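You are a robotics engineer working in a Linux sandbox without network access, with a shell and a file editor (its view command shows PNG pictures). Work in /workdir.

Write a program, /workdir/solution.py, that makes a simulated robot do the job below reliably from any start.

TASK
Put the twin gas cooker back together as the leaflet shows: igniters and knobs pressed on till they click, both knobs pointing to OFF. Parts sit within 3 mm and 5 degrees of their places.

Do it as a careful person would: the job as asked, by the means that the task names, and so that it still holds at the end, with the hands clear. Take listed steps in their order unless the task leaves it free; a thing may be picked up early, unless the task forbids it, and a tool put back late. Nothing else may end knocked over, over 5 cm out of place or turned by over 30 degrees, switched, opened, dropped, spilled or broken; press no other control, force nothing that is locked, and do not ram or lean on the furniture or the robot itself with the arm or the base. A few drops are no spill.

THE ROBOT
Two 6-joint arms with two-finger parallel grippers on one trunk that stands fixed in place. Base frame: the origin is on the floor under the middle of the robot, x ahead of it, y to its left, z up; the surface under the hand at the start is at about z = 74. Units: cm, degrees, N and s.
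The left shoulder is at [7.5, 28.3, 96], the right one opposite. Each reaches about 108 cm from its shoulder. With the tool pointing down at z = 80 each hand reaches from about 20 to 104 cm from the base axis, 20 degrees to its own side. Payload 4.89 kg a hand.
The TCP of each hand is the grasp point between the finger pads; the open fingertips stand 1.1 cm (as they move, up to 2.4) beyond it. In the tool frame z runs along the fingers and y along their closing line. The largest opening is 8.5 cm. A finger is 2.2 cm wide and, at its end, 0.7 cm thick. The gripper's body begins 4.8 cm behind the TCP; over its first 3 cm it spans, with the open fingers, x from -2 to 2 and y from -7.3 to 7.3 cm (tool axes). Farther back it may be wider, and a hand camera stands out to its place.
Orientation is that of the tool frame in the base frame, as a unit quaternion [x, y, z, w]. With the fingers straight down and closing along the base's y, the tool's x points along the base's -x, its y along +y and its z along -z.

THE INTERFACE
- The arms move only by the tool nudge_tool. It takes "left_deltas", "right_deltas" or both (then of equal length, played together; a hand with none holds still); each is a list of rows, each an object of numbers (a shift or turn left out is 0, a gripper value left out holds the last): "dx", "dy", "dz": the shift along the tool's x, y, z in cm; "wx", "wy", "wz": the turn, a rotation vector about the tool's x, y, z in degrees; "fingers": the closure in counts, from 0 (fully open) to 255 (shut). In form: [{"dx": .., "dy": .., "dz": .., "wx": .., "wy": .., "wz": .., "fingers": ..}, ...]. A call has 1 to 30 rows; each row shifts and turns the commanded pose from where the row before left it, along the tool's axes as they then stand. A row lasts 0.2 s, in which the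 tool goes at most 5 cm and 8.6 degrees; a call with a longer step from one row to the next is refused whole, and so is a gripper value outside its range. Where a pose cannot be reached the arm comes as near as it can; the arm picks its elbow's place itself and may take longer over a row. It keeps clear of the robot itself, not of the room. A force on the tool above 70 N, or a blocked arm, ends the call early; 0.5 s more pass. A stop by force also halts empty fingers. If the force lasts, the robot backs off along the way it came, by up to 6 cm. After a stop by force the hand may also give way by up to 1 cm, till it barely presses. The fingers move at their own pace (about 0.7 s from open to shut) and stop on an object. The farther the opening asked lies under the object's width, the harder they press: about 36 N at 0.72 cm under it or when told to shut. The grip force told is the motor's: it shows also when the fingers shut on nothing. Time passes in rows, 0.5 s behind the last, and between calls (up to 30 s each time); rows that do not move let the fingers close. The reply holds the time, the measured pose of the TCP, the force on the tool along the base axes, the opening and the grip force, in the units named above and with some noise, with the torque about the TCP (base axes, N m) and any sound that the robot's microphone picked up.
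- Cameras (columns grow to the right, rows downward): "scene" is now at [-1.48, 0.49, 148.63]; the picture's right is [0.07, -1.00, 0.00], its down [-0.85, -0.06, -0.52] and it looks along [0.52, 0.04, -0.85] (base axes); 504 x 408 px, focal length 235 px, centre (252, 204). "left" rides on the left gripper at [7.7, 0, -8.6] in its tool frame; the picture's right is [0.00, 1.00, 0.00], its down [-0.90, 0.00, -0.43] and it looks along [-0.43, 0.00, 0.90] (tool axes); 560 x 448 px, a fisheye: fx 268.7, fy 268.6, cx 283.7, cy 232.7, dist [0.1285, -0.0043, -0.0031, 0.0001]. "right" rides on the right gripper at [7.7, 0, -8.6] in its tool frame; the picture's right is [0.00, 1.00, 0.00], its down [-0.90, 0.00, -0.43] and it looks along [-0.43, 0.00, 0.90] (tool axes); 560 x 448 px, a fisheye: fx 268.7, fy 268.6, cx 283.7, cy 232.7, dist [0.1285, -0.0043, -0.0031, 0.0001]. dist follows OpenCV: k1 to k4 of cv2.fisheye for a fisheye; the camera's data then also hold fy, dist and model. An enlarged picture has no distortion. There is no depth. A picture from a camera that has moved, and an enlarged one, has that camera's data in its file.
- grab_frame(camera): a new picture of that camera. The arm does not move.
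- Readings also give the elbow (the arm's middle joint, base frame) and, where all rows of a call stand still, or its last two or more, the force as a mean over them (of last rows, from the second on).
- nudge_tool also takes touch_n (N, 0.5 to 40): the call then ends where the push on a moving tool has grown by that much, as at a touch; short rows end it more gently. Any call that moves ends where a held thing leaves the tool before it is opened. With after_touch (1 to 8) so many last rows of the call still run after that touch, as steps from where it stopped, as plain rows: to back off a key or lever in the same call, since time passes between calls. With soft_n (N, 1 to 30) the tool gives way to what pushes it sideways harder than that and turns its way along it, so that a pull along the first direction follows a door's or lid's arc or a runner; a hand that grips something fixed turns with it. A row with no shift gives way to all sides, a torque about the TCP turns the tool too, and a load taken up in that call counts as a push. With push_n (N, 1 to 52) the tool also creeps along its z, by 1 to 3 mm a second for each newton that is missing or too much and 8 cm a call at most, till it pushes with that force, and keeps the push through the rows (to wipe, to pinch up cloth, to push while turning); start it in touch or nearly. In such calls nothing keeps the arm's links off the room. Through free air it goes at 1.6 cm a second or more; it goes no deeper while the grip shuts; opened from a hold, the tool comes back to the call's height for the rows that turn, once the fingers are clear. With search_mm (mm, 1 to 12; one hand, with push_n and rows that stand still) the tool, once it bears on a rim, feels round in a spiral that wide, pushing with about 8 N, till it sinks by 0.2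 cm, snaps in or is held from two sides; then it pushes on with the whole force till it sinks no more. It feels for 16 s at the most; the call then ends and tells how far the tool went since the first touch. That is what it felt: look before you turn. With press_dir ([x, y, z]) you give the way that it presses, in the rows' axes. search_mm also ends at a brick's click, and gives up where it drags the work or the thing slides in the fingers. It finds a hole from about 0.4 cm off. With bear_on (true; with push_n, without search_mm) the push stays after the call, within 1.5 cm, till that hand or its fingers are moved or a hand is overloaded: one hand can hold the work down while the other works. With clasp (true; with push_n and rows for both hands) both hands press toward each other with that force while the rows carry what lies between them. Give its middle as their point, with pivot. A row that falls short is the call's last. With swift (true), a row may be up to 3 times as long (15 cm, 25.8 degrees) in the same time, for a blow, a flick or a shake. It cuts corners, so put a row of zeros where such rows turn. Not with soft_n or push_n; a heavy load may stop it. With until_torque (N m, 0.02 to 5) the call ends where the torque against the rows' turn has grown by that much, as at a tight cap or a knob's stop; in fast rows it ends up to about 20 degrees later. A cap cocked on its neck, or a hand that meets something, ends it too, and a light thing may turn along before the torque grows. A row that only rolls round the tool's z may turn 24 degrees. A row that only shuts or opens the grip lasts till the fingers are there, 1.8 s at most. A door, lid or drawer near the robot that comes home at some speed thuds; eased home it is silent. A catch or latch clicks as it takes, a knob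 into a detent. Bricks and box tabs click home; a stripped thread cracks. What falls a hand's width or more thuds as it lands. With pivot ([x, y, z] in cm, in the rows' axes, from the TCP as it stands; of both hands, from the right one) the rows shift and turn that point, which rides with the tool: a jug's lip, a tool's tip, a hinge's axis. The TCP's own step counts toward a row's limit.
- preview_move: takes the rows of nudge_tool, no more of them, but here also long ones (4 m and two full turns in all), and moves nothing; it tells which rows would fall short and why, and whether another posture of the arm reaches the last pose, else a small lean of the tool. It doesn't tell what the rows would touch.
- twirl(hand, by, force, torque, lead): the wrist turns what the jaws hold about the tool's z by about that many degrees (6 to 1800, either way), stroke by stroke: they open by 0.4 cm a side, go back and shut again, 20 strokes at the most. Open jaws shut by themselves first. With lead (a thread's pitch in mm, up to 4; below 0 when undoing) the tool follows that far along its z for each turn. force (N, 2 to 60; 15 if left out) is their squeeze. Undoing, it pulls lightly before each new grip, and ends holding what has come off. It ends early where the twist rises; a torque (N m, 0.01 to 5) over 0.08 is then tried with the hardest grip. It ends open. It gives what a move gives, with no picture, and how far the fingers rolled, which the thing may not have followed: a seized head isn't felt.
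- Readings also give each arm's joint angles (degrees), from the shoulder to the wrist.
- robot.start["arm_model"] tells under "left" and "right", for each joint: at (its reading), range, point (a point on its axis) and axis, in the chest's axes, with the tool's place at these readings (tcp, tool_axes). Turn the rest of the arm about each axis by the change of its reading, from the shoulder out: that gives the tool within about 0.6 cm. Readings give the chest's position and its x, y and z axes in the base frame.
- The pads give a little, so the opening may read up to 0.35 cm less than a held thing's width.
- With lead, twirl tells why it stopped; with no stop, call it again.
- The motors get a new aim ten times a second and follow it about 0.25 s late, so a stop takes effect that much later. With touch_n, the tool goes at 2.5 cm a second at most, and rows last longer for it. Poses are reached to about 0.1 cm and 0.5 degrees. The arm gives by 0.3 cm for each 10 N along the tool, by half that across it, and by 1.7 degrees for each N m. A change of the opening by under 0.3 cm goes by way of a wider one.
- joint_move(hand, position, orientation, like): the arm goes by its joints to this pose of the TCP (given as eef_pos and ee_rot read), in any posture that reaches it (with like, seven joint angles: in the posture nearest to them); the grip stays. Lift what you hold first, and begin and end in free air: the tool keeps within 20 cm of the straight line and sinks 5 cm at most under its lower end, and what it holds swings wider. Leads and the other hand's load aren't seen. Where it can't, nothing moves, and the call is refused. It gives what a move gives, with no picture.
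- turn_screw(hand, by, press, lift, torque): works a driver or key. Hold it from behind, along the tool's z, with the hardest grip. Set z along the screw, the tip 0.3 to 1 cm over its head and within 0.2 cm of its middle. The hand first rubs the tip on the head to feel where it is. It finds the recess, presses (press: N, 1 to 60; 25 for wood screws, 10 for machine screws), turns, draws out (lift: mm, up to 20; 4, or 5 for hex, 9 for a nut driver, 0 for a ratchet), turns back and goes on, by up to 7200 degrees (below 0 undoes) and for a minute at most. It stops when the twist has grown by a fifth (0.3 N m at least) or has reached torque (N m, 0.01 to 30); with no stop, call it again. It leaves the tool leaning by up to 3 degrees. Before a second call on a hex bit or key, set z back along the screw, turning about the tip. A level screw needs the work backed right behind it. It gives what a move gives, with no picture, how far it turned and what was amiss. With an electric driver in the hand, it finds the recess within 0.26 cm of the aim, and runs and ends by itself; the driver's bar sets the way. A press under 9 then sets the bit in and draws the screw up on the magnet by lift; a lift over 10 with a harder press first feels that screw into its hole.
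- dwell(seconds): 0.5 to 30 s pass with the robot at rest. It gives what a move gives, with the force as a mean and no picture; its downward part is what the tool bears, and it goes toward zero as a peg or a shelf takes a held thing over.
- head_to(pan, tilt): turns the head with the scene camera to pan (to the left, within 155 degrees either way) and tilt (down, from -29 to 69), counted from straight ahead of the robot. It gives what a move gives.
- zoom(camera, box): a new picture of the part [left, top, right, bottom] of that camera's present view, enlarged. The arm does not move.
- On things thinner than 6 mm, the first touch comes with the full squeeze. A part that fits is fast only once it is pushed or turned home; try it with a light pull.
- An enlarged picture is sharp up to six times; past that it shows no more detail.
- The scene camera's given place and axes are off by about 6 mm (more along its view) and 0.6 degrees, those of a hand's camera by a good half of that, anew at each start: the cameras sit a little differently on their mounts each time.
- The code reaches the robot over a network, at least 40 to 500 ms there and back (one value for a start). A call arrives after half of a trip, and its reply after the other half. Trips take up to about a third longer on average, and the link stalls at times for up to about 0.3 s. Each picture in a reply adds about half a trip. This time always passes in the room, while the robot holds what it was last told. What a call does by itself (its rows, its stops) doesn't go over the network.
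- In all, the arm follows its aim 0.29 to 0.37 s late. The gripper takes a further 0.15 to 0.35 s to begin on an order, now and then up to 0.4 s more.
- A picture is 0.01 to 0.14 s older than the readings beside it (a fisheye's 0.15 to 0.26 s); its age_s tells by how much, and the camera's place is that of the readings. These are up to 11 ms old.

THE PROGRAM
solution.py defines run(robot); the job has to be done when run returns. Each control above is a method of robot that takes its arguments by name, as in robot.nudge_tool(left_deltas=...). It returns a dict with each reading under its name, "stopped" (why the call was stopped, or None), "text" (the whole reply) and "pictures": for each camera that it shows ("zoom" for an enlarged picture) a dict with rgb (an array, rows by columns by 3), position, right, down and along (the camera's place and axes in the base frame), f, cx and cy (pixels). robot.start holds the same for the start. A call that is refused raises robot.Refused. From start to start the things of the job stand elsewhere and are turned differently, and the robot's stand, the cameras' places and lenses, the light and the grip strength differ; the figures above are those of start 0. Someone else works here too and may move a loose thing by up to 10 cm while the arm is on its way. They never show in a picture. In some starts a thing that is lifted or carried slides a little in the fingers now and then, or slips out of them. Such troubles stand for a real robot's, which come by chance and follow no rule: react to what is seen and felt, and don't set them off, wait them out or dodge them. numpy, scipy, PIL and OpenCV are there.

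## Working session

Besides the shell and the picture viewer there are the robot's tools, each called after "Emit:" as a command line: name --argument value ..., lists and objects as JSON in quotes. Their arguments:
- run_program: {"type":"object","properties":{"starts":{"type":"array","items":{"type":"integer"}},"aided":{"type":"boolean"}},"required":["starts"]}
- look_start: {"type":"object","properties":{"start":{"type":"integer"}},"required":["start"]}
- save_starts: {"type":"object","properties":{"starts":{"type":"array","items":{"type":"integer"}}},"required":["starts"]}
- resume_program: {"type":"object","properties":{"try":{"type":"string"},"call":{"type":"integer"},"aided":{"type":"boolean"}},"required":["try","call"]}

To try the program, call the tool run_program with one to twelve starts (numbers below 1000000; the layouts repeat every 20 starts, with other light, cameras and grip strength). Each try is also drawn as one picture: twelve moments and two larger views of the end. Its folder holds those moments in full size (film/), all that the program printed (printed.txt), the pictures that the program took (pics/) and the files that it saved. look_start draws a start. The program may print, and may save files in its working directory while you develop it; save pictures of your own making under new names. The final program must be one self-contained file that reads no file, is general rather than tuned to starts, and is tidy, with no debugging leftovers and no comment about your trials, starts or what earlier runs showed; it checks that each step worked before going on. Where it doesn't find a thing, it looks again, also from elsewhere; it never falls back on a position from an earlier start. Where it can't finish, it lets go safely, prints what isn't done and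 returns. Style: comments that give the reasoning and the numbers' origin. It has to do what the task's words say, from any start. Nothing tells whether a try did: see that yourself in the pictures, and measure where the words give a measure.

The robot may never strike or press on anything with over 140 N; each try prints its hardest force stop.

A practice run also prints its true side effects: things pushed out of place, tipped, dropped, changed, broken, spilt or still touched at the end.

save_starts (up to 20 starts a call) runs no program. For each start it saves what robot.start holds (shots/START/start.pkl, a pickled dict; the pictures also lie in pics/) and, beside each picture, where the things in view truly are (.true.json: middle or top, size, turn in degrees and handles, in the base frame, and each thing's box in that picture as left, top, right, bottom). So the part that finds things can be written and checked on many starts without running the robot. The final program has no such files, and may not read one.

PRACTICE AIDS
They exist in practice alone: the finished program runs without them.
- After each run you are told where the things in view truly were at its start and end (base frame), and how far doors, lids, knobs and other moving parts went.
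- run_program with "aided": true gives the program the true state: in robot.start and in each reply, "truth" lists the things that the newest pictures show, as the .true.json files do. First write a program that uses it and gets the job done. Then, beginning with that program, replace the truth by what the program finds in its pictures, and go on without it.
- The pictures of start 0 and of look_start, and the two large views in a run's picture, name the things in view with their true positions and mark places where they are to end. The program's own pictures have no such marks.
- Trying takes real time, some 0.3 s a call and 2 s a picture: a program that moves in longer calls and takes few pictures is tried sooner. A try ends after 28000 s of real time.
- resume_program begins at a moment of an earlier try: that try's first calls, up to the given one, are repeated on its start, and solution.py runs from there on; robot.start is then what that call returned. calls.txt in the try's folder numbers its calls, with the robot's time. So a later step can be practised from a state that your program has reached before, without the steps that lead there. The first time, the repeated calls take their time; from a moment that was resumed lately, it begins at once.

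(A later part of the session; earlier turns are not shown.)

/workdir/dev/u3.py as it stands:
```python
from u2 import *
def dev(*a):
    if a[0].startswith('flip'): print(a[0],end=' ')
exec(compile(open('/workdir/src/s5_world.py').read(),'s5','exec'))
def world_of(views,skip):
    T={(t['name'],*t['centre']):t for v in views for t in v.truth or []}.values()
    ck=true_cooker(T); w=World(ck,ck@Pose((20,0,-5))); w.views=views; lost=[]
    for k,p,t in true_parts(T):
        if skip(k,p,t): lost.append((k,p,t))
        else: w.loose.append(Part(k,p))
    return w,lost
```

```bash
cd /workdir && sed -n 298,352p src/s6_job.py; cat src/s3_see.py
```

```text
            # Level, the pan's 3.9 N on a 7.8 cm lever would prise the fingers open. They hold
            # about 0.8 N cm for each newton of grip, so it is leaned till the lever is that short.
            lean = np.degrees(np.arccos(min(0.8 * arm.strength / (3.9 * kind.wall), 1))
                              ) if kind is PAN and carry else 0
            by_bar = kind is KNOB and not slant  # all else is round, and can be taken at any yaw
            for tool, width in grasps(kind, slant):
                plan = Plan(arm, tool.inv(), width, lean)
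                frames = [part.pose] if by_bar else spun([part.pose])
                sources = self.stances(part, plan, frames, 1.6)
                if sources:
                    goals = [tipped(kind, pose, slant)
                             for pose in (targets if by_bar and slants == (0,) else spun(targets))]
                    plans += [(a + b - lean / 100 - tilt(goal.R) / 40,
                               replace(plan, source=source, target=goal)) for (a, source), (b, goal)
                              in product(sources, self.stances(part, plan, goals, 0.9))]
        for _, plan in islice(best(plans), 40):
            self.park(self.other(plan.arm))
            start, end = plan.tool(plan.source, plan.lean), plan.tool(plan.target, plan.lean)
            grip, release = plan.tool(plan.source), plan.tool(plan.target)
            # The test lets a row fall 0.3 cm short, so both ends are tried a little deeper.
            if plan.arm.can_follow([grip.back(8), grip.back(-1), start, start.raised(12),
                                    end.raised(5), end, release.back(-1), release.back(6),
                                    release.back(6).raised(8)]):
                return plan
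        return None

    def stances(self, part, plan, frames, opening):
        """The four best of the frames at which the hand can hold the part, each with its merit."""
        arm, hand, found = plan.arm, hand_points(plan.width + opening), []
        for frame in frames:
            tools = [plan.tool(frame, lean) for lean in sorted({0, plan.lean})]
            slope = 180 - tilt(tools[0].R)
            points = np.vstack([tool(hand) for tool in tools])
            if (slope < 62 and points[:, 2].min() > self.world.table - 0.1
                    and all(map(arm.reaches, tools))):
                room = self.world.clearance(points, part)
                strain = max(abs(arm.roll(tool)) / 300 + abs(arm.stretch(tool) - 55) / 100
                             for tool in tools)
                if room > 0.02:
                    found.append((min(room, 1.5) - strain - slope / 60, frame))
        return best(found)[:4]

    def handy_spots(self, part, sliding=False):
        """Free places on the table where one of the arms has an easy reach."""
        world, body = self.world, part.kind.shape.points(3) + 0.3 * UP

        def handy(spot):
            way = [blend(part.pose, spot, t)(body) for t in np.linspace(0.1, 1, 12) if sliding]
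            return (36 < min(np.linalg.norm(spot.p[:2] - arm.base) for arm in self.arms) < 72
                    and all(world.clearance(points, part) > 0.5 for points in way))

        return list(islice(filter(handy, world.free_spots(part)), 10))

    # ---- handling

# ---------------------------------------------------------------- pictures


class View:
    """A picture with its camera's pose and, for a hand camera, the hand's pose and opening."""

    def __init__(self, picture, camera, tool=None, width=None):
        self.rgb = picture['rgb'].astype(np.float32)
        self.camera, self.tool, self.width = camera, tool, width
        self.f = np.array([picture['f'], picture.get('fy', picture['f'])])
        self.centre = np.array([picture['cx'], picture['cy']]) - 0.5  # counted from pixel middles
        self.dist = picture.get('dist')
        self.zoom = max(1.0, (self.f[0] / 270) ** 0.5)  # edges are wider in an enlarged picture
        self.gradients, self.ignored = {}, np.zeros(self.rgb.shape[:2], bool)
        # Shares of the three channels hardly change with the light. The green table's red lies 0.1
        # of their sum under its green (0.04 in glare), that of steel and black paint 0.02 over it.
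        red, green, blue = np.moveaxis(self.rgb, -1, 0)
        total = red + green + blue + 15
        self.redness, yellow = (red - green) / total, (green - blue) / total
        table = self.redness < -0.03
        grey = (self.redness > -0.045) & (self.redness < 0.09) & (yellow < 0.1)
        # Brightness is judged against the table's. Black paint has up to 0.8 of it in glare, cast
        # metal 1.0 or more, and steel in shade 0.6. A close picture may show too little table.
        blind = table.mean() < 0.2
        light = total / np.median(total[table | blind])
        masks = {'table': table, 'not dark': table | blind | (light > 0.55), 'grey': grey,
                 'pale': grey & (blind | (light > 0.7)), 'dark': grey & (blind | (light < 1.1)),
                 'brass': (self.redness > -0.02) & (yellow > 0.06),
                 'red': (self.redness > 0.1) & (yellow < 0.13)}
        self.colours = {name: mask.astype(np.float32) for name, mask in masks.items()}

    def pixels(self, q):
        """Where points, given in the camera's frame, lie in the picture."""
        if self.dist is None:
            return q[..., :2] / np.maximum(q[..., 2:], 1e-3) * self.f + self.centre
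        r = np.hypot(q[..., 0], q[..., 1]) + 1e-9
        angle = np.arctan2(r, q[..., 2])
        bent = angle * np.polyval([*self.dist[::-1], 1], angle * angle)
        return q[..., :2] * (bent / r)[..., None] * self.f + self.centre

    def project(self, points):
        return self.pixels(self.camera.inv()(points))

    def shows(self, points, others=()):
        """Which points are in the picture and hidden by neither the hand nor the other things."""
        px = self.project(points)
        seen = np.all((px > 2) & (px < np.array(self.rgb.shape[1::-1]) - 3), -1)
        if self.tool is not None:
            back = self.tool.inv()
            seen &= ~behind_boxes(back(points), back(self.camera.p), gripper_boxes(self.width))
        rays = unit(points - self.camera.p)
        for shape, pose in others:
            way = pose.p - self.camera.p
            if (rays @ way).max(initial=0) ** 2 > way @ way - shape.extent ** 2:  # a ray comes near
                back = pose.inv()
                seen &= ~shape.hides(back(points), back(self.camera.p))
        return seen

    def outline(self, shape, pose, others=()):
        """The shape's edge points that show here, three pixels apart, with their directions (both
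        in its own frame), and what share of its outline that is."""
        eye = pose.inv()(self.camera.p)
        points, along = shape.outline(eye, 3 * np.linalg.norm(eye) / self.f[0])
        seen = self.shows(pose(points), others)
        return points[seen], along[seen], seen.sum() / max(len(seen), 1)

    def ground(self, z):
        """Where each pixel's ray meets the level z."""
        q = (np.dstack(np.meshgrid(*map(np.arange, self.rgb.shape[1::-1]))) - self.centre) / self.f
        if self.dist is not None:
            q = cv2.fisheye.undistortPoints(q, np.eye(3), np.array(self.dist))
        rays = np.dstack([q, np.ones(q.shape[:2])]) @ self.camera.R.T
        return self.camera.p + rays * (z - self.camera.p[2]) / np.minimum(rays[..., 2:], -1e-3)

    def ignoring(self, pixels):
        """A copy in which the edges at these pixels no longer count."""
        view = copy(self)
        view.gradients, view.ignored = {}, self.ignored | pixels
        return view

    def traced(self, things):
        """The pixels along the things' edges."""
        lines = np.zeros(self.rgb.shape[:2], np.uint8)
        for shape, pose in things:
            eye = pose.inv()(self.camera.p)
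            points = pose(shape.outline(eye, np.linalg.norm(eye) / self.f[0], most=1000)[0])
            for x, y in self.project(points[self.shows(points, things)]):
                cv2.circle(lines, (round(x), round(y)), round(2 * self.zoom), 1, -1)
        return lines > 0

    def unchanged(self, old, z):
        """The pixels round which nothing has come since an old view from about the same place.
        Only fine detail is compared, give or take a pixel, since the arms cast soft shadows."""
        new, then = (cv2.GaussianBlur(image, (0, 0), 1.2) - cv2.GaussianBlur(image, (0, 0), 8)
                     for image in (np.log(self.rgb + 12), np.log(old.rgb + 12)))
        px = old.project(self.ground(z))
        change = np.maximum(new - sample(cv2.dilate(then, None), px),
                            sample(cv2.erode(then, None), px) - new).max(-1)
        # The grain stays under 0.03; the faintest part, an igniter on the steel, makes 0.1.
        blobs = cv2.morphologyEx(np.uint8(change > 0.04), cv2.MORPH_OPEN, np.ones((3, 3)))
        return cv2.dilate(blobs * (self.colours['table'] == 0), np.ones((11, 11))) == 0

    def coloured(self, colour, points):
        """The share of the points (along the last axis but one) that have the colour."""
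        return sample(self.colours[colour], self.project(points)).mean((-1, -2))

    def edge(self, px, normal, blur):
        """The squared gradient at the pixels: what runs across an edge with that normal less what
        runs along it, and all of it. The root of the brightness evens out light and shade."""
        if blur not in self.gradients:
            image = cv2.GaussianBlur(np.sqrt(self.rgb + 4), (0, 0), blur)
            x, y = (cv2.Sobel(image, cv2.CV_32F, *way, scale=1 / 8) for way in ((1, 0), (0, 1)))
            a, b, total = (g.sum(2) for g in (x * x - y * y, 2 * x * y, x * x + y * y))
            self.gradients[blur] = np.dstack([a, b, total])
            self.gradients[blur][self.ignored, :2] = 0
        a, b, total = np.moveaxis(sample(self.gradients[blur], px), -1, 0)
        x, y = np.moveaxis(normal, -1, 0)
        return a * (x * x - y * y) + b * 2 * x * y, total

    def nearest_edges(self, px, normal, reach):
        """How far along its normal each pixel's edge lies, within reach, and how far that edge is
        to be trusted. Both reach and distance are in pixels of a plain picture's sharpness."""
        reach = reach * self.zoom
        steps = np.arange(-reach - 0.5, reach + 0.51, 0.5)
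        across, _ = self.edge(px[:, None] + steps[:, None] * normal[:, None], normal[:, None],
                              0.7 * self.zoom)
        steep = np.sqrt(np.maximum(across, 0))
        before, here, after = steep[:, :-2], steep[:, 1:-1], steep[:, 2:]
        worth = (here >= before) * (here > after) * here * np.exp(-1.4 * (steps[1:-1] / reach) ** 2)
        best = np.arange(len(px)), worth.argmax(1)
        a, b, c = before[best], here[best], after[best]
        fraction = 0.25 * (a - c) / np.minimum(a - 2 * b + c, -1e-9)  # the top of a parabola
        found = worth[best] > 0
        trust = b ** 2 / (b ** 2 + (0.12 / self.zoom) ** 2)  # fainter edges may be grain
        return (steps[1:-1][best[1]] + fraction) / self.zoom * found, trust * found


def sample(image, px):
    """The image's channels at the pixels. OpenCV wants these laid out as a picture."""
    flat = px.reshape(-1, 2).astype(np.float32)
    block = np.resize(flat, (-(-len(flat) // 256), 256, 2))
    out = cv2.remap(image, block, None, cv2.INTER_LINEAR, borderMode=cv2.BORDER_REPLICATE)
    return out.reshape(block.size // 2, -1)[:len(flat)].reshape(*px.shape[:-1], -1)


def normals(px, ahead):
    return unit(ahead - px)[..., ::-1] * (-1, 1)


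def likeness(shape, pose, views, shifts=np.zeros((1, 3)), others=(), blur=1.0):
    """How well the views show the shape at the pose, for each shift of it: 1 if all of its outline
    lies on edges that run its way, about 0 by chance. Near views count most."""
    total, weights, most = np.zeros(len(shifts)), 1e-9, 0
    for view in views:
        points, along, share = view.outline(shape, pose, others)
        if len(points) < 8:
            continue
        some = np.linspace(0, len(points) - 1, min(len(points), 120)).astype(int)
        points, ahead = pose(points[some]), pose(points[some] + 0.01 * along[some])
        normal = normals(view.project(points), view.project(ahead))
        across, steep = view.edge(view.project(points + shifts[:, None]), normal, blur * view.zoom)
        grain = 0.004 / (blur * view.zoom) ** 2  # fainter gradients are the camera's noise
        score = (across / (steep + grain)).mean(1)
        if shape.colour:  # glare and shade may take the colour out of most spots
            spots = pose(shape.spots)
            spots = spots[view.shows(spots, others)]
            if len(spots):
                score *= np.minimum(3 * view.coloured(shape.colour, spots + shifts[:, None]), 1)
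        weight = share / np.sum((view.camera.p - pose.p) ** 2)
        total, weights, most = total + weight * score, weights + weight, max(most, share)
    return total / weights * min(2.5 * most, 1)


def exactness(shape, pose, views, others=()):
    """The share of the outline that lies right on an edge. Likeness is much the same for fits a
    pixel or two apart, such as on a wall's inner and outer rim; this tells them apart."""
    hits = [[0]]
    for view in views:
        points, along, _ = view.outline(shape, pose, others)
        if len(points):
            px = view.project(pose(points))
            normal = normals(px, view.project(pose(points + 0.01 * along)))
            gap, trust = view.nearest_edges(px, normal, 2)
            hits.append(trust * np.exp(-(gap / 0.6) ** 2))
    return np.concatenate(hits).mean()


def best(found):
    """Pairs of a score and a pose, the highest score first."""
    return sorted(found, key=lambda item: -item[0])


def finest(shape, fits, views, others, lead=0.0):
    """Of close fits, each a likeness and a pose, the most exact; the first may be given a lead."""
    merits = [score + exactness(shape, pose, views, others) / 2 for score, pose in fits]
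    merits[0] += lead
    return fits[np.argmax(merits)]


def search(shape, poses, views, shifts, others=(), blur=1.0, peaks=1):
    """Each of the poses at its best shift, or at its best few, with the likeness there."""
    found = []
    for pose in poses:
        scores = likeness(shape, pose, views, shifts, others, blur)
        for _ in range(peaks):
            shift = shifts[scores.argmax()]
            found.append((scores.max(), Pose(pose.p + shift, pose.R)))
            scores[np.linalg.norm(shifts - shift, axis=1) < 0.25] = -1
    return best(found)


def refine(shape, pose, views, spread, others=(), about=(0, 0, 0), reaches=(4, 3, 2, 1.5)):
    """Draws the outline onto the nearest edges by least squares, within ever fewer pixels.

    `spread` says how far the pose may be off along and about its own axes; six more numbers say
    the same of the camera on its mount. Returns the better pose and the mount's error."""
    spread = np.r_[spread, np.zeros(12 - len(spread))]
    free, change = np.flatnonzero(spread), np.zeros(12)
    stiffness = spread[free] ** -2.0

    def project(view, change, points):
        camera = view.camera.changed(change[6:])
        return view.pixels((camera.inv() @ pose.changed(change[:6], about))(points))

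    for reach in reaches:
        slopes, gaps, trust = [np.zeros((0, len(free)))], [[]], [[]]
        for view in views:
            points, along, _ = view.outline(shape, pose.changed(change[:6], about), others)
            if len(points):
                px = project(view, change, points)
                normal = normals(px, project(view, change, points + 0.01 * along))
                gap, sure = view.nearest_edges(px, normal, reach)
                moved = [project(view, change + 0.01 * np.eye(12)[i], points) - px for i in free]
                slopes.append((100 * np.array(moved) * normal).sum(-1).T / view.zoom)
                gaps.append(gap)
                trust.append(sure)
        slopes, gaps, trust = np.vstack(slopes), np.concatenate(gaps), np.concatenate(trust)
        step = np.zeros(len(free))
        for scale in reach * np.array([0.6, 0.4, 0.3, 0.3]):  # stray edges lose their say
            # Neighbouring points err together, so each counts as if good to two pixels only.
            weight = trust / (1 + ((gaps - slopes @ step) / scale) ** 2) ** 2 / 4
            step = np.linalg.solve((slopes.T * weight) @ slopes + np.diag(stiffness),
                                   (slopes.T * weight) @ gaps - stiffness * change[free])
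        change[free] += step
    return pose.changed(change[:6], about), change[6:]


def settle(kind, pose, views, spread, others=(), about=(0, 0, 0)):
    """The exact pose of a part that is known to within a few pixels, with its likeness."""
    if kind is KNOB:
        turns = [pose.turned(z=angle) for angle in range(-90, 90, 10)]
        pose = search(kind.shape, turns, views, grid(0.15, 0.3, 0.3), others)[0][1]
        ends = [(x, 0, 2.6) for x in (0.5, 0.85, 1.2)]
        lead = [sample(view.redness, view.project(end(ends))).mean()
                for view in views for end in (pose, pose.turned(z=180))]
        if sum(lead[::2]) > sum(lead[1::2]):  # the pointer is at the whiter end of the bar
            pose = pose.turned(z=180)
        spread = (*spread[:5], 5)
    pose, _ = refine(kind.shape, pose, views, spread, others, about)
    return likeness(kind.shape, pose, views, others=others)[0], pose


def align(cooker, views):
    """A first estimate of the cooker's pose and of the camera's shift on its mount. A shift of the
    cooker is the same in all views, while the camera's turns with the hand; each view tells the
    difference of the two, across its line of sight."""
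    rows, seen = [np.diag([0.1, 0.1, 0.3, 0.3, 0.3, 0.3])], [np.zeros(6)]  # both are small
    for view in views:
        shift = search(COOKER, [cooker], [view], grid(0.15, 3, 3), blur=2)[0][1].p - cooker.p
        sight = unit(cooker.p - view.camera.p)
        across = np.eye(3) - np.outer(sight, sight)
        rows.append(across @ np.c_[np.eye(3), -view.camera.R])
        seen.append(across @ shift)
    shifts = np.linalg.lstsq(np.vstack(rows), np.concatenate(seen), rcond=None)[0]
    return Pose(cooker.p + shifts[:3], cooker.R), np.r_[shifts[3:], 0, 0, 0]


def nearest(views, point, count=2):
    """The views from nearest above a point; those in which the fingers hide it come last."""
    return sorted(views, key=lambda view: np.linalg.norm((view.camera.p - point)[:2])
                  - 50 * view.shows(point + circle(2, count=4)).mean())[:count]
```

```bash
cd /workdir && cat dev/devlog.py; cat dev/ed.py; cat dev/t48.py; ls runs | tail -30; grep -h "inspected" runs/02[7-9]*/log.txt runs/03*/log.txt | awk '{print $0}' | cut -c1-170 | head -120
```

```text
# ---- DEV
import json, inspect, time
from PIL import Image
np.set_printoptions(precision=2, suppress=True, linewidth=200)
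_log = open('log.txt', 'w'); _n = [0]; _calls = [0]
def dev(text, loud=False):
    print(text, file=_log, flush=True)
    if loud: print(text)
def dev_call(arm, arguments):
    L = arm.reply; h = arm.name
    extra = [l[:150] for l in L['text'].split('\n') if not l.startswith(('left_', 'right_', 'left joints', 'right joints', 'chest', 'head', 'time_s', 'stopped', 'stops so far'))]
    who = [f.function for f in inspect.stack(0)[2:8] if f.function not in ('send', 'call', '_inject', 'play')]
    opts = {k: v for k, v in arguments.items() if 'deltas' not in k and k != 'press_dir'}
    print('   ', '/'.join(who[:2][::-1]), h[0], 't', L['time_s'], L[h + '_eef_pos'], 'y%.0f t%.1f' % (heading(arm.tool.R), 180 - tilt(arm.tool.R)), 'F', L[h + '_contact_force'], 'T', L[h + '_torque'], 'w', L[h + '_width'], opts or '', (L['stopped'] or '')[:70], extra or '', file=_log, flush=True)
    if L['stopped'] and not arguments: print('stop', who[:2], L['stopped'][:90])
def dev_picture(arm, p, reply):
    if 'truth' in reply: arm.reply['truth'] = reply['truth']
    who = [f.function for f in inspect.stack(0)[2:7] if f.function not in ('look_at', '_look2', 'views_from')][0]
    _n[0] += 1; name = '%03d_%s_%s' % (_n[0], who, arm.held.name.split()[1] if arm.held else '')
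    Image.fromarray(p['rgb']).save(name + '.png')
    d = {k: (np.asarray(v).tolist() if k != 'model' else v) for k, v in p.items() if k != 'rgb'}
    d.update({arm.name + '_pos': arm.reading('eef_pos'), arm.name + '_rot': arm.reading('ee_rot'), 'hand': arm.name, 'width': arm.width, 'truth': arm.reply.get('truth'), 'mount': arm.mount.tolist(), 'load': [arm.load.p.tolist(), arm.load.R.tolist()]})
    json.dump(d, open(name + '.json', 'w')); print('    pic', name, file=_log)
    for t in arm.reply.get('truth') or []:
        if t['name'] == 'cooker body': _ck[0] = t
    _truth.append(arm.reply.get('truth') or [])
_ck = [None]; _truth = []
def dev_cooker(arm, c):
    b = _ck[0]
    if not b: return ''
    R = turn(z=b['yaw'] + 90); return 'err %s %.1f' % ((c.p - np.array([*b['centre'][:2], 79]) - R @ (2, 0, 0)).round(2), heading(c.R) - heading(R))
def dev_part(arm, kind, pose):
    ts = [t for T in (_truth[-3:] if isinstance(arm, list) else [arm.reply.get('truth') or []]) for t in T if t['name'] == kind.name]
    if not ts: return ''
    c = pose([0, 0, kind.height / 2]); t = min(ts, key=lambda t: np.linalg.norm(t['centre'] - c))
    return 'err %s tilt %.1f/%d%s z %s' % ((c - t['centre']).round(2), tilt(pose.R), t['tilt'], ' yaw %.0f' % wrap(heading(pose.R) - t['yaw'] - 90) if kind is KNOB else '', t['foot_top_z'])
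def dev_found(job):
    w = job.world; T = [t for ts in _truth[-4:] for t in ts]
    if w.lost: dev('MISSING %s' % [p.kind.name for p in w.lost], True)
    for p in w.loose:
        e = min([np.linalg.norm(p.pose.p[:2] - t['centre'][:2]) for t in T if t['name'] == p.kind.name], default=0)
        if e > .7: dev('FALSE %s %s %.1f' % (p.kind.name, p.pose.p.round(1), e), True)
# ---- deliberate drops
DROPS = 4
_send, _review, _views_of = Arm.send, Job.review, Job.views_of
_inj = {}
def _inject(arm, rows, **options):
    who = [f.function for f in inspect.stack(0)[2:5]]
    if DROPS and arm.held and who == ['move', 'travel', 'insert'] and len(rows) > 8:
        if not _inj:
            rng = np.random.default_rng(int(arm.strength * 1000 + arm.robot.start['pictures']['scene']['rgb'].sum()))
            _inj.update(rng=rng, todo=[ORDER[i] for i in rng.choice(7, DROPS, p=np.array([1.3, 1, 1, 1, 1, .6, 1.1]) / 7)])
        if arm.held in _inj['todo'] and _inj['rng'].random() < .7:
            _inj['todo'].remove(arm.held)
            k = int(len(rows) * _inj['rng'].uniform(.2, .7)); rows = [dict(r) for r in rows[:k + 4]]
            rows[k]['fingers'] = closure(arm.width + 1.2); kind, grasp = arm.held, arm.grasp
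            dev(f'DROP {kind.name} row {k}', True)
            arm.held = None; _send(arm, rows, **options); arm.aim = arm.tool; arm.held = kind
            return _send(arm, [{'fingers': 255}])
    return _send(arm, rows, **options)
Arm.send = _inject
_fails = [0]
def _review2(job):
    t = time.process_time(); _review(job); dev(f'review took {time.process_time() - t:.0f} s')
    _fails[0] = _fails[0] + 1 if job.world.lost else 0
    if job.world.lost: dev('STILL LOST %s' % [(p.kind.name, {(*t['centre'], t['tilt']) for T in _truth[-12:] for t in T if t['name'] == p.kind.name}) for p in job.world.lost], True)
    if _fails[0] >= 1: raise job.robot.Refused('dev stop')
Job.review = _review2

def _p(p): return p if '/' in p else '/workdir/src/'+p+('' if p.endswith('.py') else '.py')
def sub(p,a,b):
    p=_p(p); s=open(p).read(); assert s.count(a)==1,(p,a,s.count(a)); open(p,'w').write(s.replace(a,b))
def between(p,a,b,new):
    p=_p(p); s=open(p).read(); assert s.count(a)==1,(a,s.count(a)); i=s.index(a); j=s.index(b,i+1) if b else len(s); open(p,'w').write(s[:i]+new+s[j:])
from u3 import *
V=[load(f) for f in sorted(glob.glob('/workdir/runs/031_start806/*look_round*.png'))[:4]]
w,_=world_of(V,lambda *a:False); w.loose=[]
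ims=[]
for p in ((88.5,-58.6,74),(40.5,4.0,74),(41.1,-15.7,74)):
    vs=nearest(V,np.array(p,float)); s,pose=settle(IGNITER,Pose(p),vs,(.5,.5,0,0,0),w.fixtures())
    print(p,round(s,2),[(os.path.basename(v.name),round(float(likeness(IGNITER.shape,pose,[v],others=w.fixtures())[0]),2),len(v.outline(IGNITER.shape,pose,w.fixtures())[0]),round(np.linalg.norm(v.camera.p-p))) for v in V], 'green',w.green(pose(circle(1.95))))
    for v in vs: ims.append(crop(draw(v,[(IGNITER.shape,pose)],4),4*v.project(pose(IGNITER.middle)),120))
sheet(ims,6)
027_start707
027_start708
027_start709
027_start710
027_start711
028_start612
028_start613
028_start616
029_start613
029_start616
030_start1720
030_start2741
030_start3762
030_start4783
030_start712
030_start713
030_start714
030_start715
030_start716
030_start717
030_start718
030_start719
031_start804
031_start805
031_start806
031_start809
031_start810
031_start811
031_start815
031_start818
inspected flame ring 0.96 n=3 [40.4 29.8 74.8] 
inspected flame ring 0.97 n=3 [65.8 40.8 74.8] 
inspected flame ring 0.98 n=3 [ 68.  -31.6  74.9] 
inspected wind guard 0.89 n=3 [ 57.7 -29.5  76.6] 
inspected crepe pan 0.98 n=3 [51.4 44.7 75.3] 
inspected crepe pan 0.97 n=3 [59.6 41.6 75.2] 
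inspected burner base 0.96 n=3 [ 65.7 -20.4  75.2] 
inspected burner base 0.95 n=3 [ 57.6 -26.2  75.2] 
inspected spark igniter 0.60 n=3 [28.   4.3 74.7] err [-0.06  0.02  0.02] tilt 95.3/96 z [73.6, 75.7]
inspected spark igniter 0.60 n=3 [ 53.  -17.3  74.7] err [-0.01 -0.01 -0.  ] tilt 97.3/96 z [73.6, 75.7]
inspected spark igniter 0.82 n=3 [ 69.4 -18.9  75.5] err [-0.03  0.02  0.04] tilt 0.0/0 z [74.0, 77.1]
inspected spark igniter 0.58 n=3 [ 48.9 -20.5  74.6] err [ 0.02  0.01 -0.05] tilt 96.8/96 z [73.6, 75.7]
inspected spark igniter 0.59 n=3 [ 48.9 -20.5  74.7] err [0.01 0.01 0.  ] tilt 96.6/96 z [73.6, 75.7]
inspected spark igniter 0.83 n=3 [ 46.5 -28.1  75.5] err [-0.01 -0.02  0.03] tilt 0.0/0 z [74.0, 77.1]
inspected spark igniter 0.73 n=3 [ 49.2 -20.1  74.7] err [0.02 0.06 0.01] tilt 96.5/96 z [73.5, 75.9]
inspected spark igniter 0.73 n=3 [ 54.7 -26.1  74.7] err [ 0.04 -0.   -0.01] tilt 97.2/96 z [73.5, 75.9]
inspected spark igniter 0.79 n=3 [ 50.8 -19.5  75.6] err [0.01 0.03 0.05] tilt 0.0/0 z [74.0, 77.1]
inspected spark igniter 0.68 n=3 [ 45.6 -24.5  74.7] err [0.05 0.02 0.02] tilt 97.4/96 z [73.6, 75.7]
inspected spark igniter 0.76 n=3 [ 51.1 -27.2  74.7] err [-0.04  0.01  0.02] tilt 98.6/96 z [73.6, 75.7]
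inspected spark igniter 0.79 n=3 [ 51.1 -36.7  75.6] err [-0.02  0.02  0.06] tilt 0.0/0 z [74.0, 77.1]
inspected crepe pan 0.97 n=3 [58.3 53.3 75.2] 
inspected gas knob 0.91 n=3 [41.5 16.7 75.3] 
inspected burner base 0.96 n=3 [ 55.2 -25.6  75.2] 
inspected burner base 0.96 n=3 [ 62.6 -29.9  75.2] 
inspected flame ring 0.97 n=3 [52.3 28.  74.8] 
inspected wind guard 0.92 n=3 [41.2 47.  76.6] 
inspected flame ring 0.97 n=3 [ 58.1 -28.   74.8] 
inspected spark igniter 0.71 n=3 [ 57.  -10.9  74.7] err [ 0.02  0.03 -0.03] tilt 96.5/96 z [73.6, 75.7]
inspected spark igniter 0.73 n=3 [ 57.8 -16.3  74.7] err [-0.02 -0.02  0.01] tilt 96.4/96 z [73.6, 75.7]
inspected spark igniter 0.81 n=3 [ 60.8 -17.5  75.5] err [0.02 0.02 0.03] tilt 0.0/0 z [74.0, 77.1]
inspected wind guard 0.86 n=3 [ 65.7 -27.8  76.6] err [-0.04 -0.06 -0.02] tilt 0.0/0 z [74.0, 79.2]
inspected burner base 0.93 n=3 [ 54.2 -21.3  80.2] err [ 0.01 -0.01 -0.  ] tilt 0.1/0 z [79.0, 81.4]
inspected crepe pan 0.96 n=3 [74.3 54.1 75.3] err [0.03 0.   0.05] tilt 0.0/0 z [74.0, 76.5]
inspected spark igniter 0.12 n=2 [ 85.5 -20.9  75.2] err [44.45 -5.19 -0.29] tilt 85.2/0 z [74.0, 77.1]
inspected spark igniter 0.00 n=1 [ 87.8 -21.5  75.4] err [46.67 -5.84 -0.11] tilt 53.9/0 z [74.0, 77.1]
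inspected spark igniter 0.19 n=3 [ 47.3 -37.2  76.5] err [  6.17 -21.53   1.03] tilt 88.3/0 z [74.0, 77.1]
inspected spark igniter 0.19 n=3 [ 43.7 -53.3  76.8] err [  2.56 -37.64   1.31] tilt 84.6/0 z [74.0, 77.1]
inspected spark igniter 0.20 n=3 [ 45.6 -37.4  76.6] err [  4.53 -21.68   1.12] tilt 98.4/0 z [74.0, 77.1]
inspected spark igniter 0.17 n=3 [ 42.2 -37.6  77.2] err [  1.05 -21.88   1.69] tilt 76.0/0 z [74.0, 77.1]
inspected spark igniter 0.19 n=3 [ 36.4 -44.8  77. ] err [ -4.72 -29.1    1.5 ] tilt 68.5/0 z [74.0, 77.1]
inspected spark igniter 0.14 n=3 [64.5 -5.1 79.7] err [23.99 -9.09  4.19] tilt 103.0/0 z [74.0, 77.1]
inspected spark igniter 0.21 n=3 [59.3 -4.5 80.7] err [18.79 -8.49  5.21] tilt 153.5/0 z [74.0, 77.1]
inspected spark igniter 0.22 n=3 [66.9  8.  79.8] err [26.37  4.02  4.29] tilt 109.2/0 z [74.0, 77.1]
inspected spark igniter 0.22 n=3 [63.5  7.  79.6] err [22.98  3.03  4.07] tilt 115.1/0 z [74.0, 77.1]
inspected spark igniter 0.24 n=3 [59.2  6.5 80. ] err [18.67  2.48  4.51] tilt 130.8/0 z [74.0, 77.1]
inspected spark igniter 0.80 n=3 [40.6  4.  75.5] err [0.05 0.03 0.01] tilt 0.0/0 z [74.0, 77.1]
inspected burner cap 0.88 n=3 [ 55.9 -13.1  80.2] err [0.03 0.04 0.02] tilt 12.7/13 z [78.9, 81.5]
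inspected gas knob 0.88 n=3 [ 44.7 -10.2  80.3] err [ 0.01 -0.01  0.01] tilt 0.8/0 yaw 1 z [79.0, 81.6]
inspected burner base 0.96 n=3 [34.3  0.8 75.2] err [-0.01 -0.02 -0.02] tilt 0.0/0 z [74.0, 76.4]
inspected wind guard 0.90 n=3 [ 58.7 -39.2  76.6] err [-0.03  0.01 -0.02] tilt 0.0/0 z [74.0, 79.2]
inspected wind guard 0.90 n=3 [44.  43.5 76.6] err [-0.07 -0.02 -0.02] tilt 0.0/0 z [74.0, 79.2]
inspected burner cap 0.58 n=3 [66.2 -9.5 82.6] err [23.51  3.28  8.01] tilt 3.6/180 z [74.0, 75.2]
inspected burner cap 0.54 n=3 [66.2 -9.6 82.5] err [23.48  3.16  7.86] tilt 0.0/180 z [74.0, 75.2]
inspected burner cap 0.53 n=3 [66.2 -9.4 82.5] err [23.46  3.38  7.86] tilt 0.0/180 z [74.0, 75.2]
inspected burner cap 0.50 n=3 [66.1 -9.9 82.5] err [23.37  2.85  7.86] tilt 0.0/180 z [74.0, 75.2]
inspected burner cap 0.51 n=3 [66.1 -9.7 82.5] err [23.43  3.14  7.86] tilt 0.0/180 z [74.0, 75.2]
inspected burner cap 0.53 n=3 [66.1 -9.4 82.5] err [23.44  3.35  7.86] tilt 0.0/180 z [74.0, 75.2]
inspected burner cap 0.51 n=3 [66.  -9.9 82.5] err [23.33  2.86  7.86] tilt 0.0/180 z [74.0, 75.2]
inspected burner cap 0.51 n=3 [66.1 -9.7 82.5] err [23.4   3.06  7.86] tilt 0.0/180 z [74.0, 75.2]
inspected burner cap 0.54 n=3 [66.1 -9.6 82.5] err [23.43  3.19  7.86] tilt 0.0/180 z [74.0, 75.2]
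inspected burner cap 0.55 n=3 [66.2 -9.6 82.5] err [23.46  3.24  7.86] tilt 0.0/180 z [74.0, 75.2]
inspected burner cap 0.53 n=3 [66.1 -9.8 82.5] err [23.39  2.97  7.86] tilt 0.0/180 z [74.0, 75.2]
inspected burner cap 0.51 n=3 [66.1 -9.5 82.5] err [23.44  3.27  7.86] tilt 0.0/180 z [74.0, 75.2]
inspected burner cap 0.53 n=3 [66.1 -9.7 82.5] err [23.44  3.13  7.86] tilt 0.0/180 z [74.0, 75.2]
inspected burner cap 0.53 n=3 [66.1 -9.4 82.5] err [23.44  3.36  7.86] tilt 0.0/180 z [74.0, 75.2]
inspected spark igniter 0.74 n=3 [64.6 29.5 74.6] err [ 0.02 -0.04 -0.1 ] tilt 96.0/96 z [73.6, 75.7]
inspected burner cap 0.95 n=3 [ 52.  -14.5  74.6] err [ 0.02 -0.04 -0.05] tilt 0.0/0 z [74.0, 75.1]
inspected flame ring 0.87 n=3 [ 54.3 -10.8  80.4] err [-0.05 -0.03  0.1 ] tilt 164.6/164 z [78.7, 81.9]
inspected flame ring 0.98 n=3 [ 64.7 -22.5  74.8] err [0.05 0.05 0.04] tilt 0.0/0 z [74.0, 75.7]
inspected wind guard 0.89 n=3 [44.4 30.5 76.6] err [-0.04 -0.05  0.03] tilt 0.3/0 z [74.0, 79.2]
inspected spark igniter 0.65 n=3 [64.5 -2.8 79.6] err [-0.03 -0.01 -0.08] tilt 96.7/96 z [78.6, 80.7]
inspected gas knob 0.92 n=3 [57.1 -1.1 80.3] err [ 0.02 -0.04 -0.05] tilt 0.7/0 yaw 0 z [79.0, 81.6]
```

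```bash
cd /workdir/dev && python3 t48.py; grep -n "found" ../runs/031_start806/log.txt | head -20; cat ../src/s2_things.py | sed -n 1,112p
```

```text
(88.5, -58.6, 74) 0.65 [('015_look_round_', 0.0, 0, 111), ('016_look_round_', 0.65, 15, 88), ('017_look_round_', 0.0, 0, 63), ('018_look_round_', 0.0, 0, 75)] green 0.75
(40.5, 4.0, 74) 0.65 [('015_look_round_', 0.54, 54, 57), ('016_look_round_', 0.61, 54, 29), ('017_look_round_', 0.65, 56, 61), ('018_look_round_', 0.69, 58, 32)] green 1.0
(41.1, -15.7, 74) 0.69 [('015_look_round_', 0.44, 56, 70), ('016_look_round_', 0.56, 57, 39), ('017_look_round_', 0.57, 56, 51), ('018_look_round_', 0.73, 56, 31)] green 1.0
47:found gas knob 0.85 [ 35.1 -17.1  74. ]
48:found gas knob 0.85 [36.6 -1.8 74. ]
49:found flame ring 0.87 [57.9 26.5 74. ]
50:found flame ring 0.81 [ 66.3 -26.3  74. ]
51:found crepe pan 0.97 [62.3 42.6 74. ]
52:found crepe pan 0.97 [ 44.9 -45.1  74. ]
53:found burner cap 0.97 [ 48.7 -24.3  74. ]
54:found burner cap 0.97 [38.2 31.8 74. ]
55:found burner base 0.84 [ 37.8 -25.1  74. ]
56:found burner base 0.81 [49.2 28.8 74. ]
57:found wind guard 0.89 [44.4 45.4 74. ]
58:found wind guard 0.85 [ 70.6 -43.9  74. ]
59:found spark igniter 0.68 [ 41.1 -15.7  74. ]
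60:found spark igniter 0.65 [ 88.5 -58.6  74. ]
# ---------------------------------------------------------------- the cooker and its parts
# All sizes were measured in close pictures and by touch. A part's frame has its origin in the
# middle of its foot. The cooker's lies on its top between the jets, with x toward its back.


def lathe(tubes, rims, **more):
    return Shape([(0, 0, *tube) for tube in tubes], [(0, 0, *rim) for rim in rims], **more)


def twice(items):
    """The tubes or rims of the left burner, together with those of the right."""
    return [(x, side * y, *rest) for x, y, *rest in items for side in (1, -1)]


def oblong(x0, x1, y, z0, z1=None):
    """The four sides of an oblong that spans from -y to y and may slope from z0 to z1."""
    z1 = z0 if z1 is None else z1
    corners = [(x0, -y, z0), (x1, -y, z1), (x1, y, z1), (x0, y, z0)]
    return list(zip(corners, corners[1:] + corners[:1]))


# Jets, igniter pins, and spindles with their dark collars: each has one plain outline.
MARKS = Shape(twice([(0, 9, 0, 0.85, 0, 1.3), (0, 4.7, 0, 0.23, 0, 0.85),
                     (-11.3, 9, 0, 0.28, 0, 0.95)]),
              twice([(0, 9, 0.85, 1.3), (0, 9, 0.85, 0), (-11.3, 9, 0.7, 0.1)]))
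# The whole cooker adds the raised ring round each burner and the top's bevelled border.
COOKER = Shape(MARKS.tubes + twice([(0, 9, 5.79, 6.12, 0, 0.6)]),
               MARKS.rims + twice([(0, 9, 5.79, 0.6), (0, 9, 6.11, 0.6), (0, 9, 5.77, 0.04),
                                   (0, 9, 6.32, 0.03)]),
               oblong(-14.85, 8.85, 17.85, 0), [((-15, -18, -5), (9, 18, -0.2))])
COOKER_HEIGHT = 5.0
# The leaflet leans back from its front foot, where its frame lies.
LEAFLET_FACE = Shape(lines=oblong(0, 15, 21, 0, 26.5))
LEAFLET = Shape(boxes=[((1.67 * k, -21, 0), (19.3, 21, 3.3 * (k + 1))) for k in range(8)])


@dataclass(eq=False)
class Kind:
    name: str
    shape: Shape
    radius: float
    height: float
    seat: tuple  # of the left one, in the cooker's frame
    lead: float  # how far above its seat it first meets what guides it
    grip: float  # the width between the pads
    tips: float  # the fingertips' height over its foot
    waist: tuple  # the height and the width at which it is taken aslant
    wall: float = 0.0  # too wide for the fingers, it is pinched by its wall at this radius
    clicks: bool = False

    @property
    def middle(self):
        return UP * self.height / 2


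@dataclass(eq=False)
class Part:
    kind: Kind
    pose: Pose
    clicked: bool = False

    @property
    def middle(self):
        return self.pose(self.kind.middle)


IGNITER = Kind(  # held above its wide foot, or a finger would meet the burner's raised ring
    'spark igniter',
    lathe([(0, 0.74, 0, 0.95), (0, 0.6, 0.95, 2.4), (0, 0.1, 2.6, 3.1)],
          [(0.35, 0), (0.73, 0.04), (0.74, 0.95), (0.6, 2.4), (0.42, 2.63)],
          colour='grey', spots=circle(0.35, 2.3)),
    radius=0.75, height=3.1, seat=(0, 4.7, 0), lead=0.9, grip=1.3, tips=1.25, waist=(1.85, 1.3),
    clicks=True)
BASE = Kind(
    'burner base',
    lathe([(0.93, 2.58, 0, 1.79), (0.93, 1.4, 1.79, 2.43)],
          [(2.58, 0), (2.58, 1.79), (1.49, 1.83), (1.37, 2.43), (0.93, 2.43)],
          colour='pale', spots=circle(2, 1.7)),
    radius=2.6, height=2.4, seat=(0, 9, 0), lead=1.4, grip=5.2, tips=0.5, waist=(0.9, 5.2))
RING = Kind(
    'flame ring',
    lathe([(1.53, 2.38, 0, 1.08), (1.53, 1.88, 1.08, 1.73)],
          [(2.38, 0.05), (2.38, 1.08), (1.99, 1.13), (1.87, 1.73), (1.53, 1.73)],
          colour='brass', spots=np.vstack([circle(r, 1.1) for r in (1.6, 1.95, 2.3)])),
    radius=2.4, height=1.7, seat=(0, 9, 1.8), lead=0.6, grip=4.8, tips=0.2, waist=(0.55, 4.8))
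CAP = Kind(
    'burner cap',
    lathe([(2.05, 2.68, 0, 0.95), (0, 2.68, 0.6, 0.95)], [(2.05, 0), (2.7, 0.05), (2.66, 0.95)],
          colour='dark', spots=circle(1.8, 0.9)),
    radius=2.7, height=1.15, seat=(0, 9, 2.9), lead=0.6, grip=5.4, tips=0.15, waist=(0.55, 5.4))
GUARD = Kind(  # bare steel that mirrors the table, so it has no colour of its own
    'wind guard',
    lathe([(6.45, 6.6, 0, 5.2)], [(6.44, 5.2), (6.61, 5.22), (6.6, 0.03), (6.44, 0.03)],
          colour='not dark', spots=circle(4.5, 2)),
    radius=6.6, height=5.2, seat=(0, 9, 0), lead=0.6, grip=0.3, tips=3.0, waist=(3.6, 0.3),
    wall=6.55)
PAN = Kind(
    'crepe pan',
    lathe([(7.61, 7.97, 0.7, 2.5), (0, 7.97, 0.7, 1.25), (0, 6.3, 0, 0.7)],
          [(7.97, 2.5), (7.61, 2.5)], colour='dark', spots=circle(5, 1.25)),
    radius=8.0, height=2.5, seat=(0, 9, 4.5), lead=0.7, grip=0.5, tips=1.3, waist=(1.85, 0.5),
    wall=7.78)
KNOB = Kind(  # held by its bar, whose white stripe lies along x and so points to OFF when seated
    'gas knob',
    lathe([(0, 1.7, 0, 0.85), (0, 1.53, 0.85, 1.22)], [(1.7, 0.05), (1.7, 0.85), (1.53, 1.22)],
          lines=oblong(-1.45, 1.45, 0.45, 2.55) + oblong(0.3, 1.4, 0.14, 2.6),
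          boxes=[((-1.4, -0.4, 1.2), (1.4, 0.4, 2.5))], colour='red', spots=circle(1.2, 0.9)),
    radius=1.7, height=2.6, seat=(-11.3, 9, 0.2), lead=0.75, grip=1.0, tips=1.4, waist=(0.5, 3.4),
    clicks=True)
ORDER = [IGNITER, BASE, RING, CAP, GUARD, PAN, KNOB]  # the leaflet's
```

```bash
cd /workdir && cat dev/u3.py dev/u2.py; grep -h "^found spark" runs/02[7-9]*/log.txt runs/03*/log.txt | awk '{print $4}' | sort -n | tr '\n' ' '
```

```text
from u2 import *
def dev(*a):
    if a[0].startswith('flip'): print(a[0],end=' ')
exec(compile(open('/workdir/src/s5_world.py').read(),'s5','exec'))
def world_of(views,skip):
    T={(t['name'],*t['centre']):t for v in views for t in v.truth or []}.values()
    ck=true_cooker(T); w=World(ck,ck@Pose((20,0,-5))); w.views=views; lost=[]
    for k,p,t in true_parts(T):
        if skip(k,p,t): lost.append((k,p,t))
        else: w.loose.append(Part(k,p))
    return w,lost
import json,glob,os,sys,time,pickle
from PIL import Image
for _f in ('s1_geo','s2_things','s3_see'): exec(compile(open('/workdir/src/'+_f+'.py').read(),_f,'exec'))
cal=pickle.load(open('/workdir/dev/cal3.pkl','rb'))
def load(name,hand=None,mounts=None,width=8.5):
    name=name[:-4] if name.endswith('.png') else name
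    p=json.load(open(name+'.json')); p['rgb']=np.array(Image.open(name+'.png').convert('RGB'))
    hand=p.get('hand',hand)
    if hand=='scene':
        v=View(p,Pose(p['position'],np.array([p['right'],p['down'],p['along']]).T))
    else:
        tool=Pose(p[hand+'_pos'],Rotation.from_quat(p[hand+'_rot']).as_matrix())
        v=View(p,(tool@LENS).changed(np.array(p['mount']) if 'mount' in p else np.array(mounts[hand]) if mounts else np.zeros(6)),tool,p.get('width',width))
    v.truth=p.get('truth'); v.raw=p; v.hand=hand; v.name=name
    return v
def true_cooker(T):
    b=[t for t in T if t['name']=='cooker body'][0]; R=turn(z=b['yaw']+90)
    return Pose(np.array([*b['centre'][:2],79])+R@(2,0,0),R)
def true_parts(T):
    return [(k,Pose([*t['centre'][:2],t['centre'][2]-k.height/2 if t['tilt']>1 else t['foot_top_z'][0]],turn(z=t['yaw']+90)),t) for t in T for k in ORDER if k.name==t['name']]
def draw(v,items,up=1,others=()):
    im=cv2.resize((255*(v.rgb/255)**.7).astype(np.uint8),None,fx=up,fy=up,interpolation=cv2.INTER_CUBIC)
    for shape,pose in items:
        P,T,_=v.outline(shape,pose,others)
        for q in v.project(pose(P)): cv2.circle(im,tuple(int(round(c*16)) for c in (q+0.5)*up-0.5),14,(255,0,255),-1,shift=4)
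    return im
def crop(im,c,h):
    im=cv2.copyMakeBorder(im,h,h,h,h,cv2.BORDER_CONSTANT); x,y=np.clip(np.round(c).astype(int),0,np.array(im.shape[1::-1])-2*h); return im[y:y+2*h,x:x+2*h]
def sheet(ims,cols,out='/workdir/pics/m1.png',size=None):
    if size: ims=[cv2.resize(i,(size,int(size*i.shape[0]/i.shape[1])),interpolation=cv2.INTER_AREA) for i in ims]
    h=max(i.shape[0] for i in ims); w=max(i.shape[1] for i in ims); rows=-(-len(ims)//cols)
    W=np.zeros((rows*h,cols*w,3),np.uint8)
    for k,i in enumerate(ims): W[k//cols*h:k//cols*h+i.shape[0],k%cols*w:k%cols*w+i.shape[1]]=i
    Image.fromarray(W).save(out)
np.set_printoptions(precision=2,suppress=True,linewidth=200)
0.50 0.57 0.57 0.58 0.59 0.59 0.60 0.60 0.61 0.62 0.62 0.63 0.63 0.63 0.63 0.63 0.63 0.64 0.64 0.65 0.65 0.66 0.66 0.66 0.66 0.66 0.66 0.67 0.67 0.67 0.68 0.68 0.68 0.68 0.68 0.69 0.69 0.70 0.70 0.70 0.71 0.72 0.72 0.72 0.72 0.72 0.72 0.73 0.73 0.73 0.74 0.74 0.75 0.75 0.75 0.76 0.76 0.76 0.76 0.77 0.77 0.77 0.77 0.77 0.77 0.78 0.78 0.79 0.79 0.81 0.82 0.82 0.83 0.83 
```

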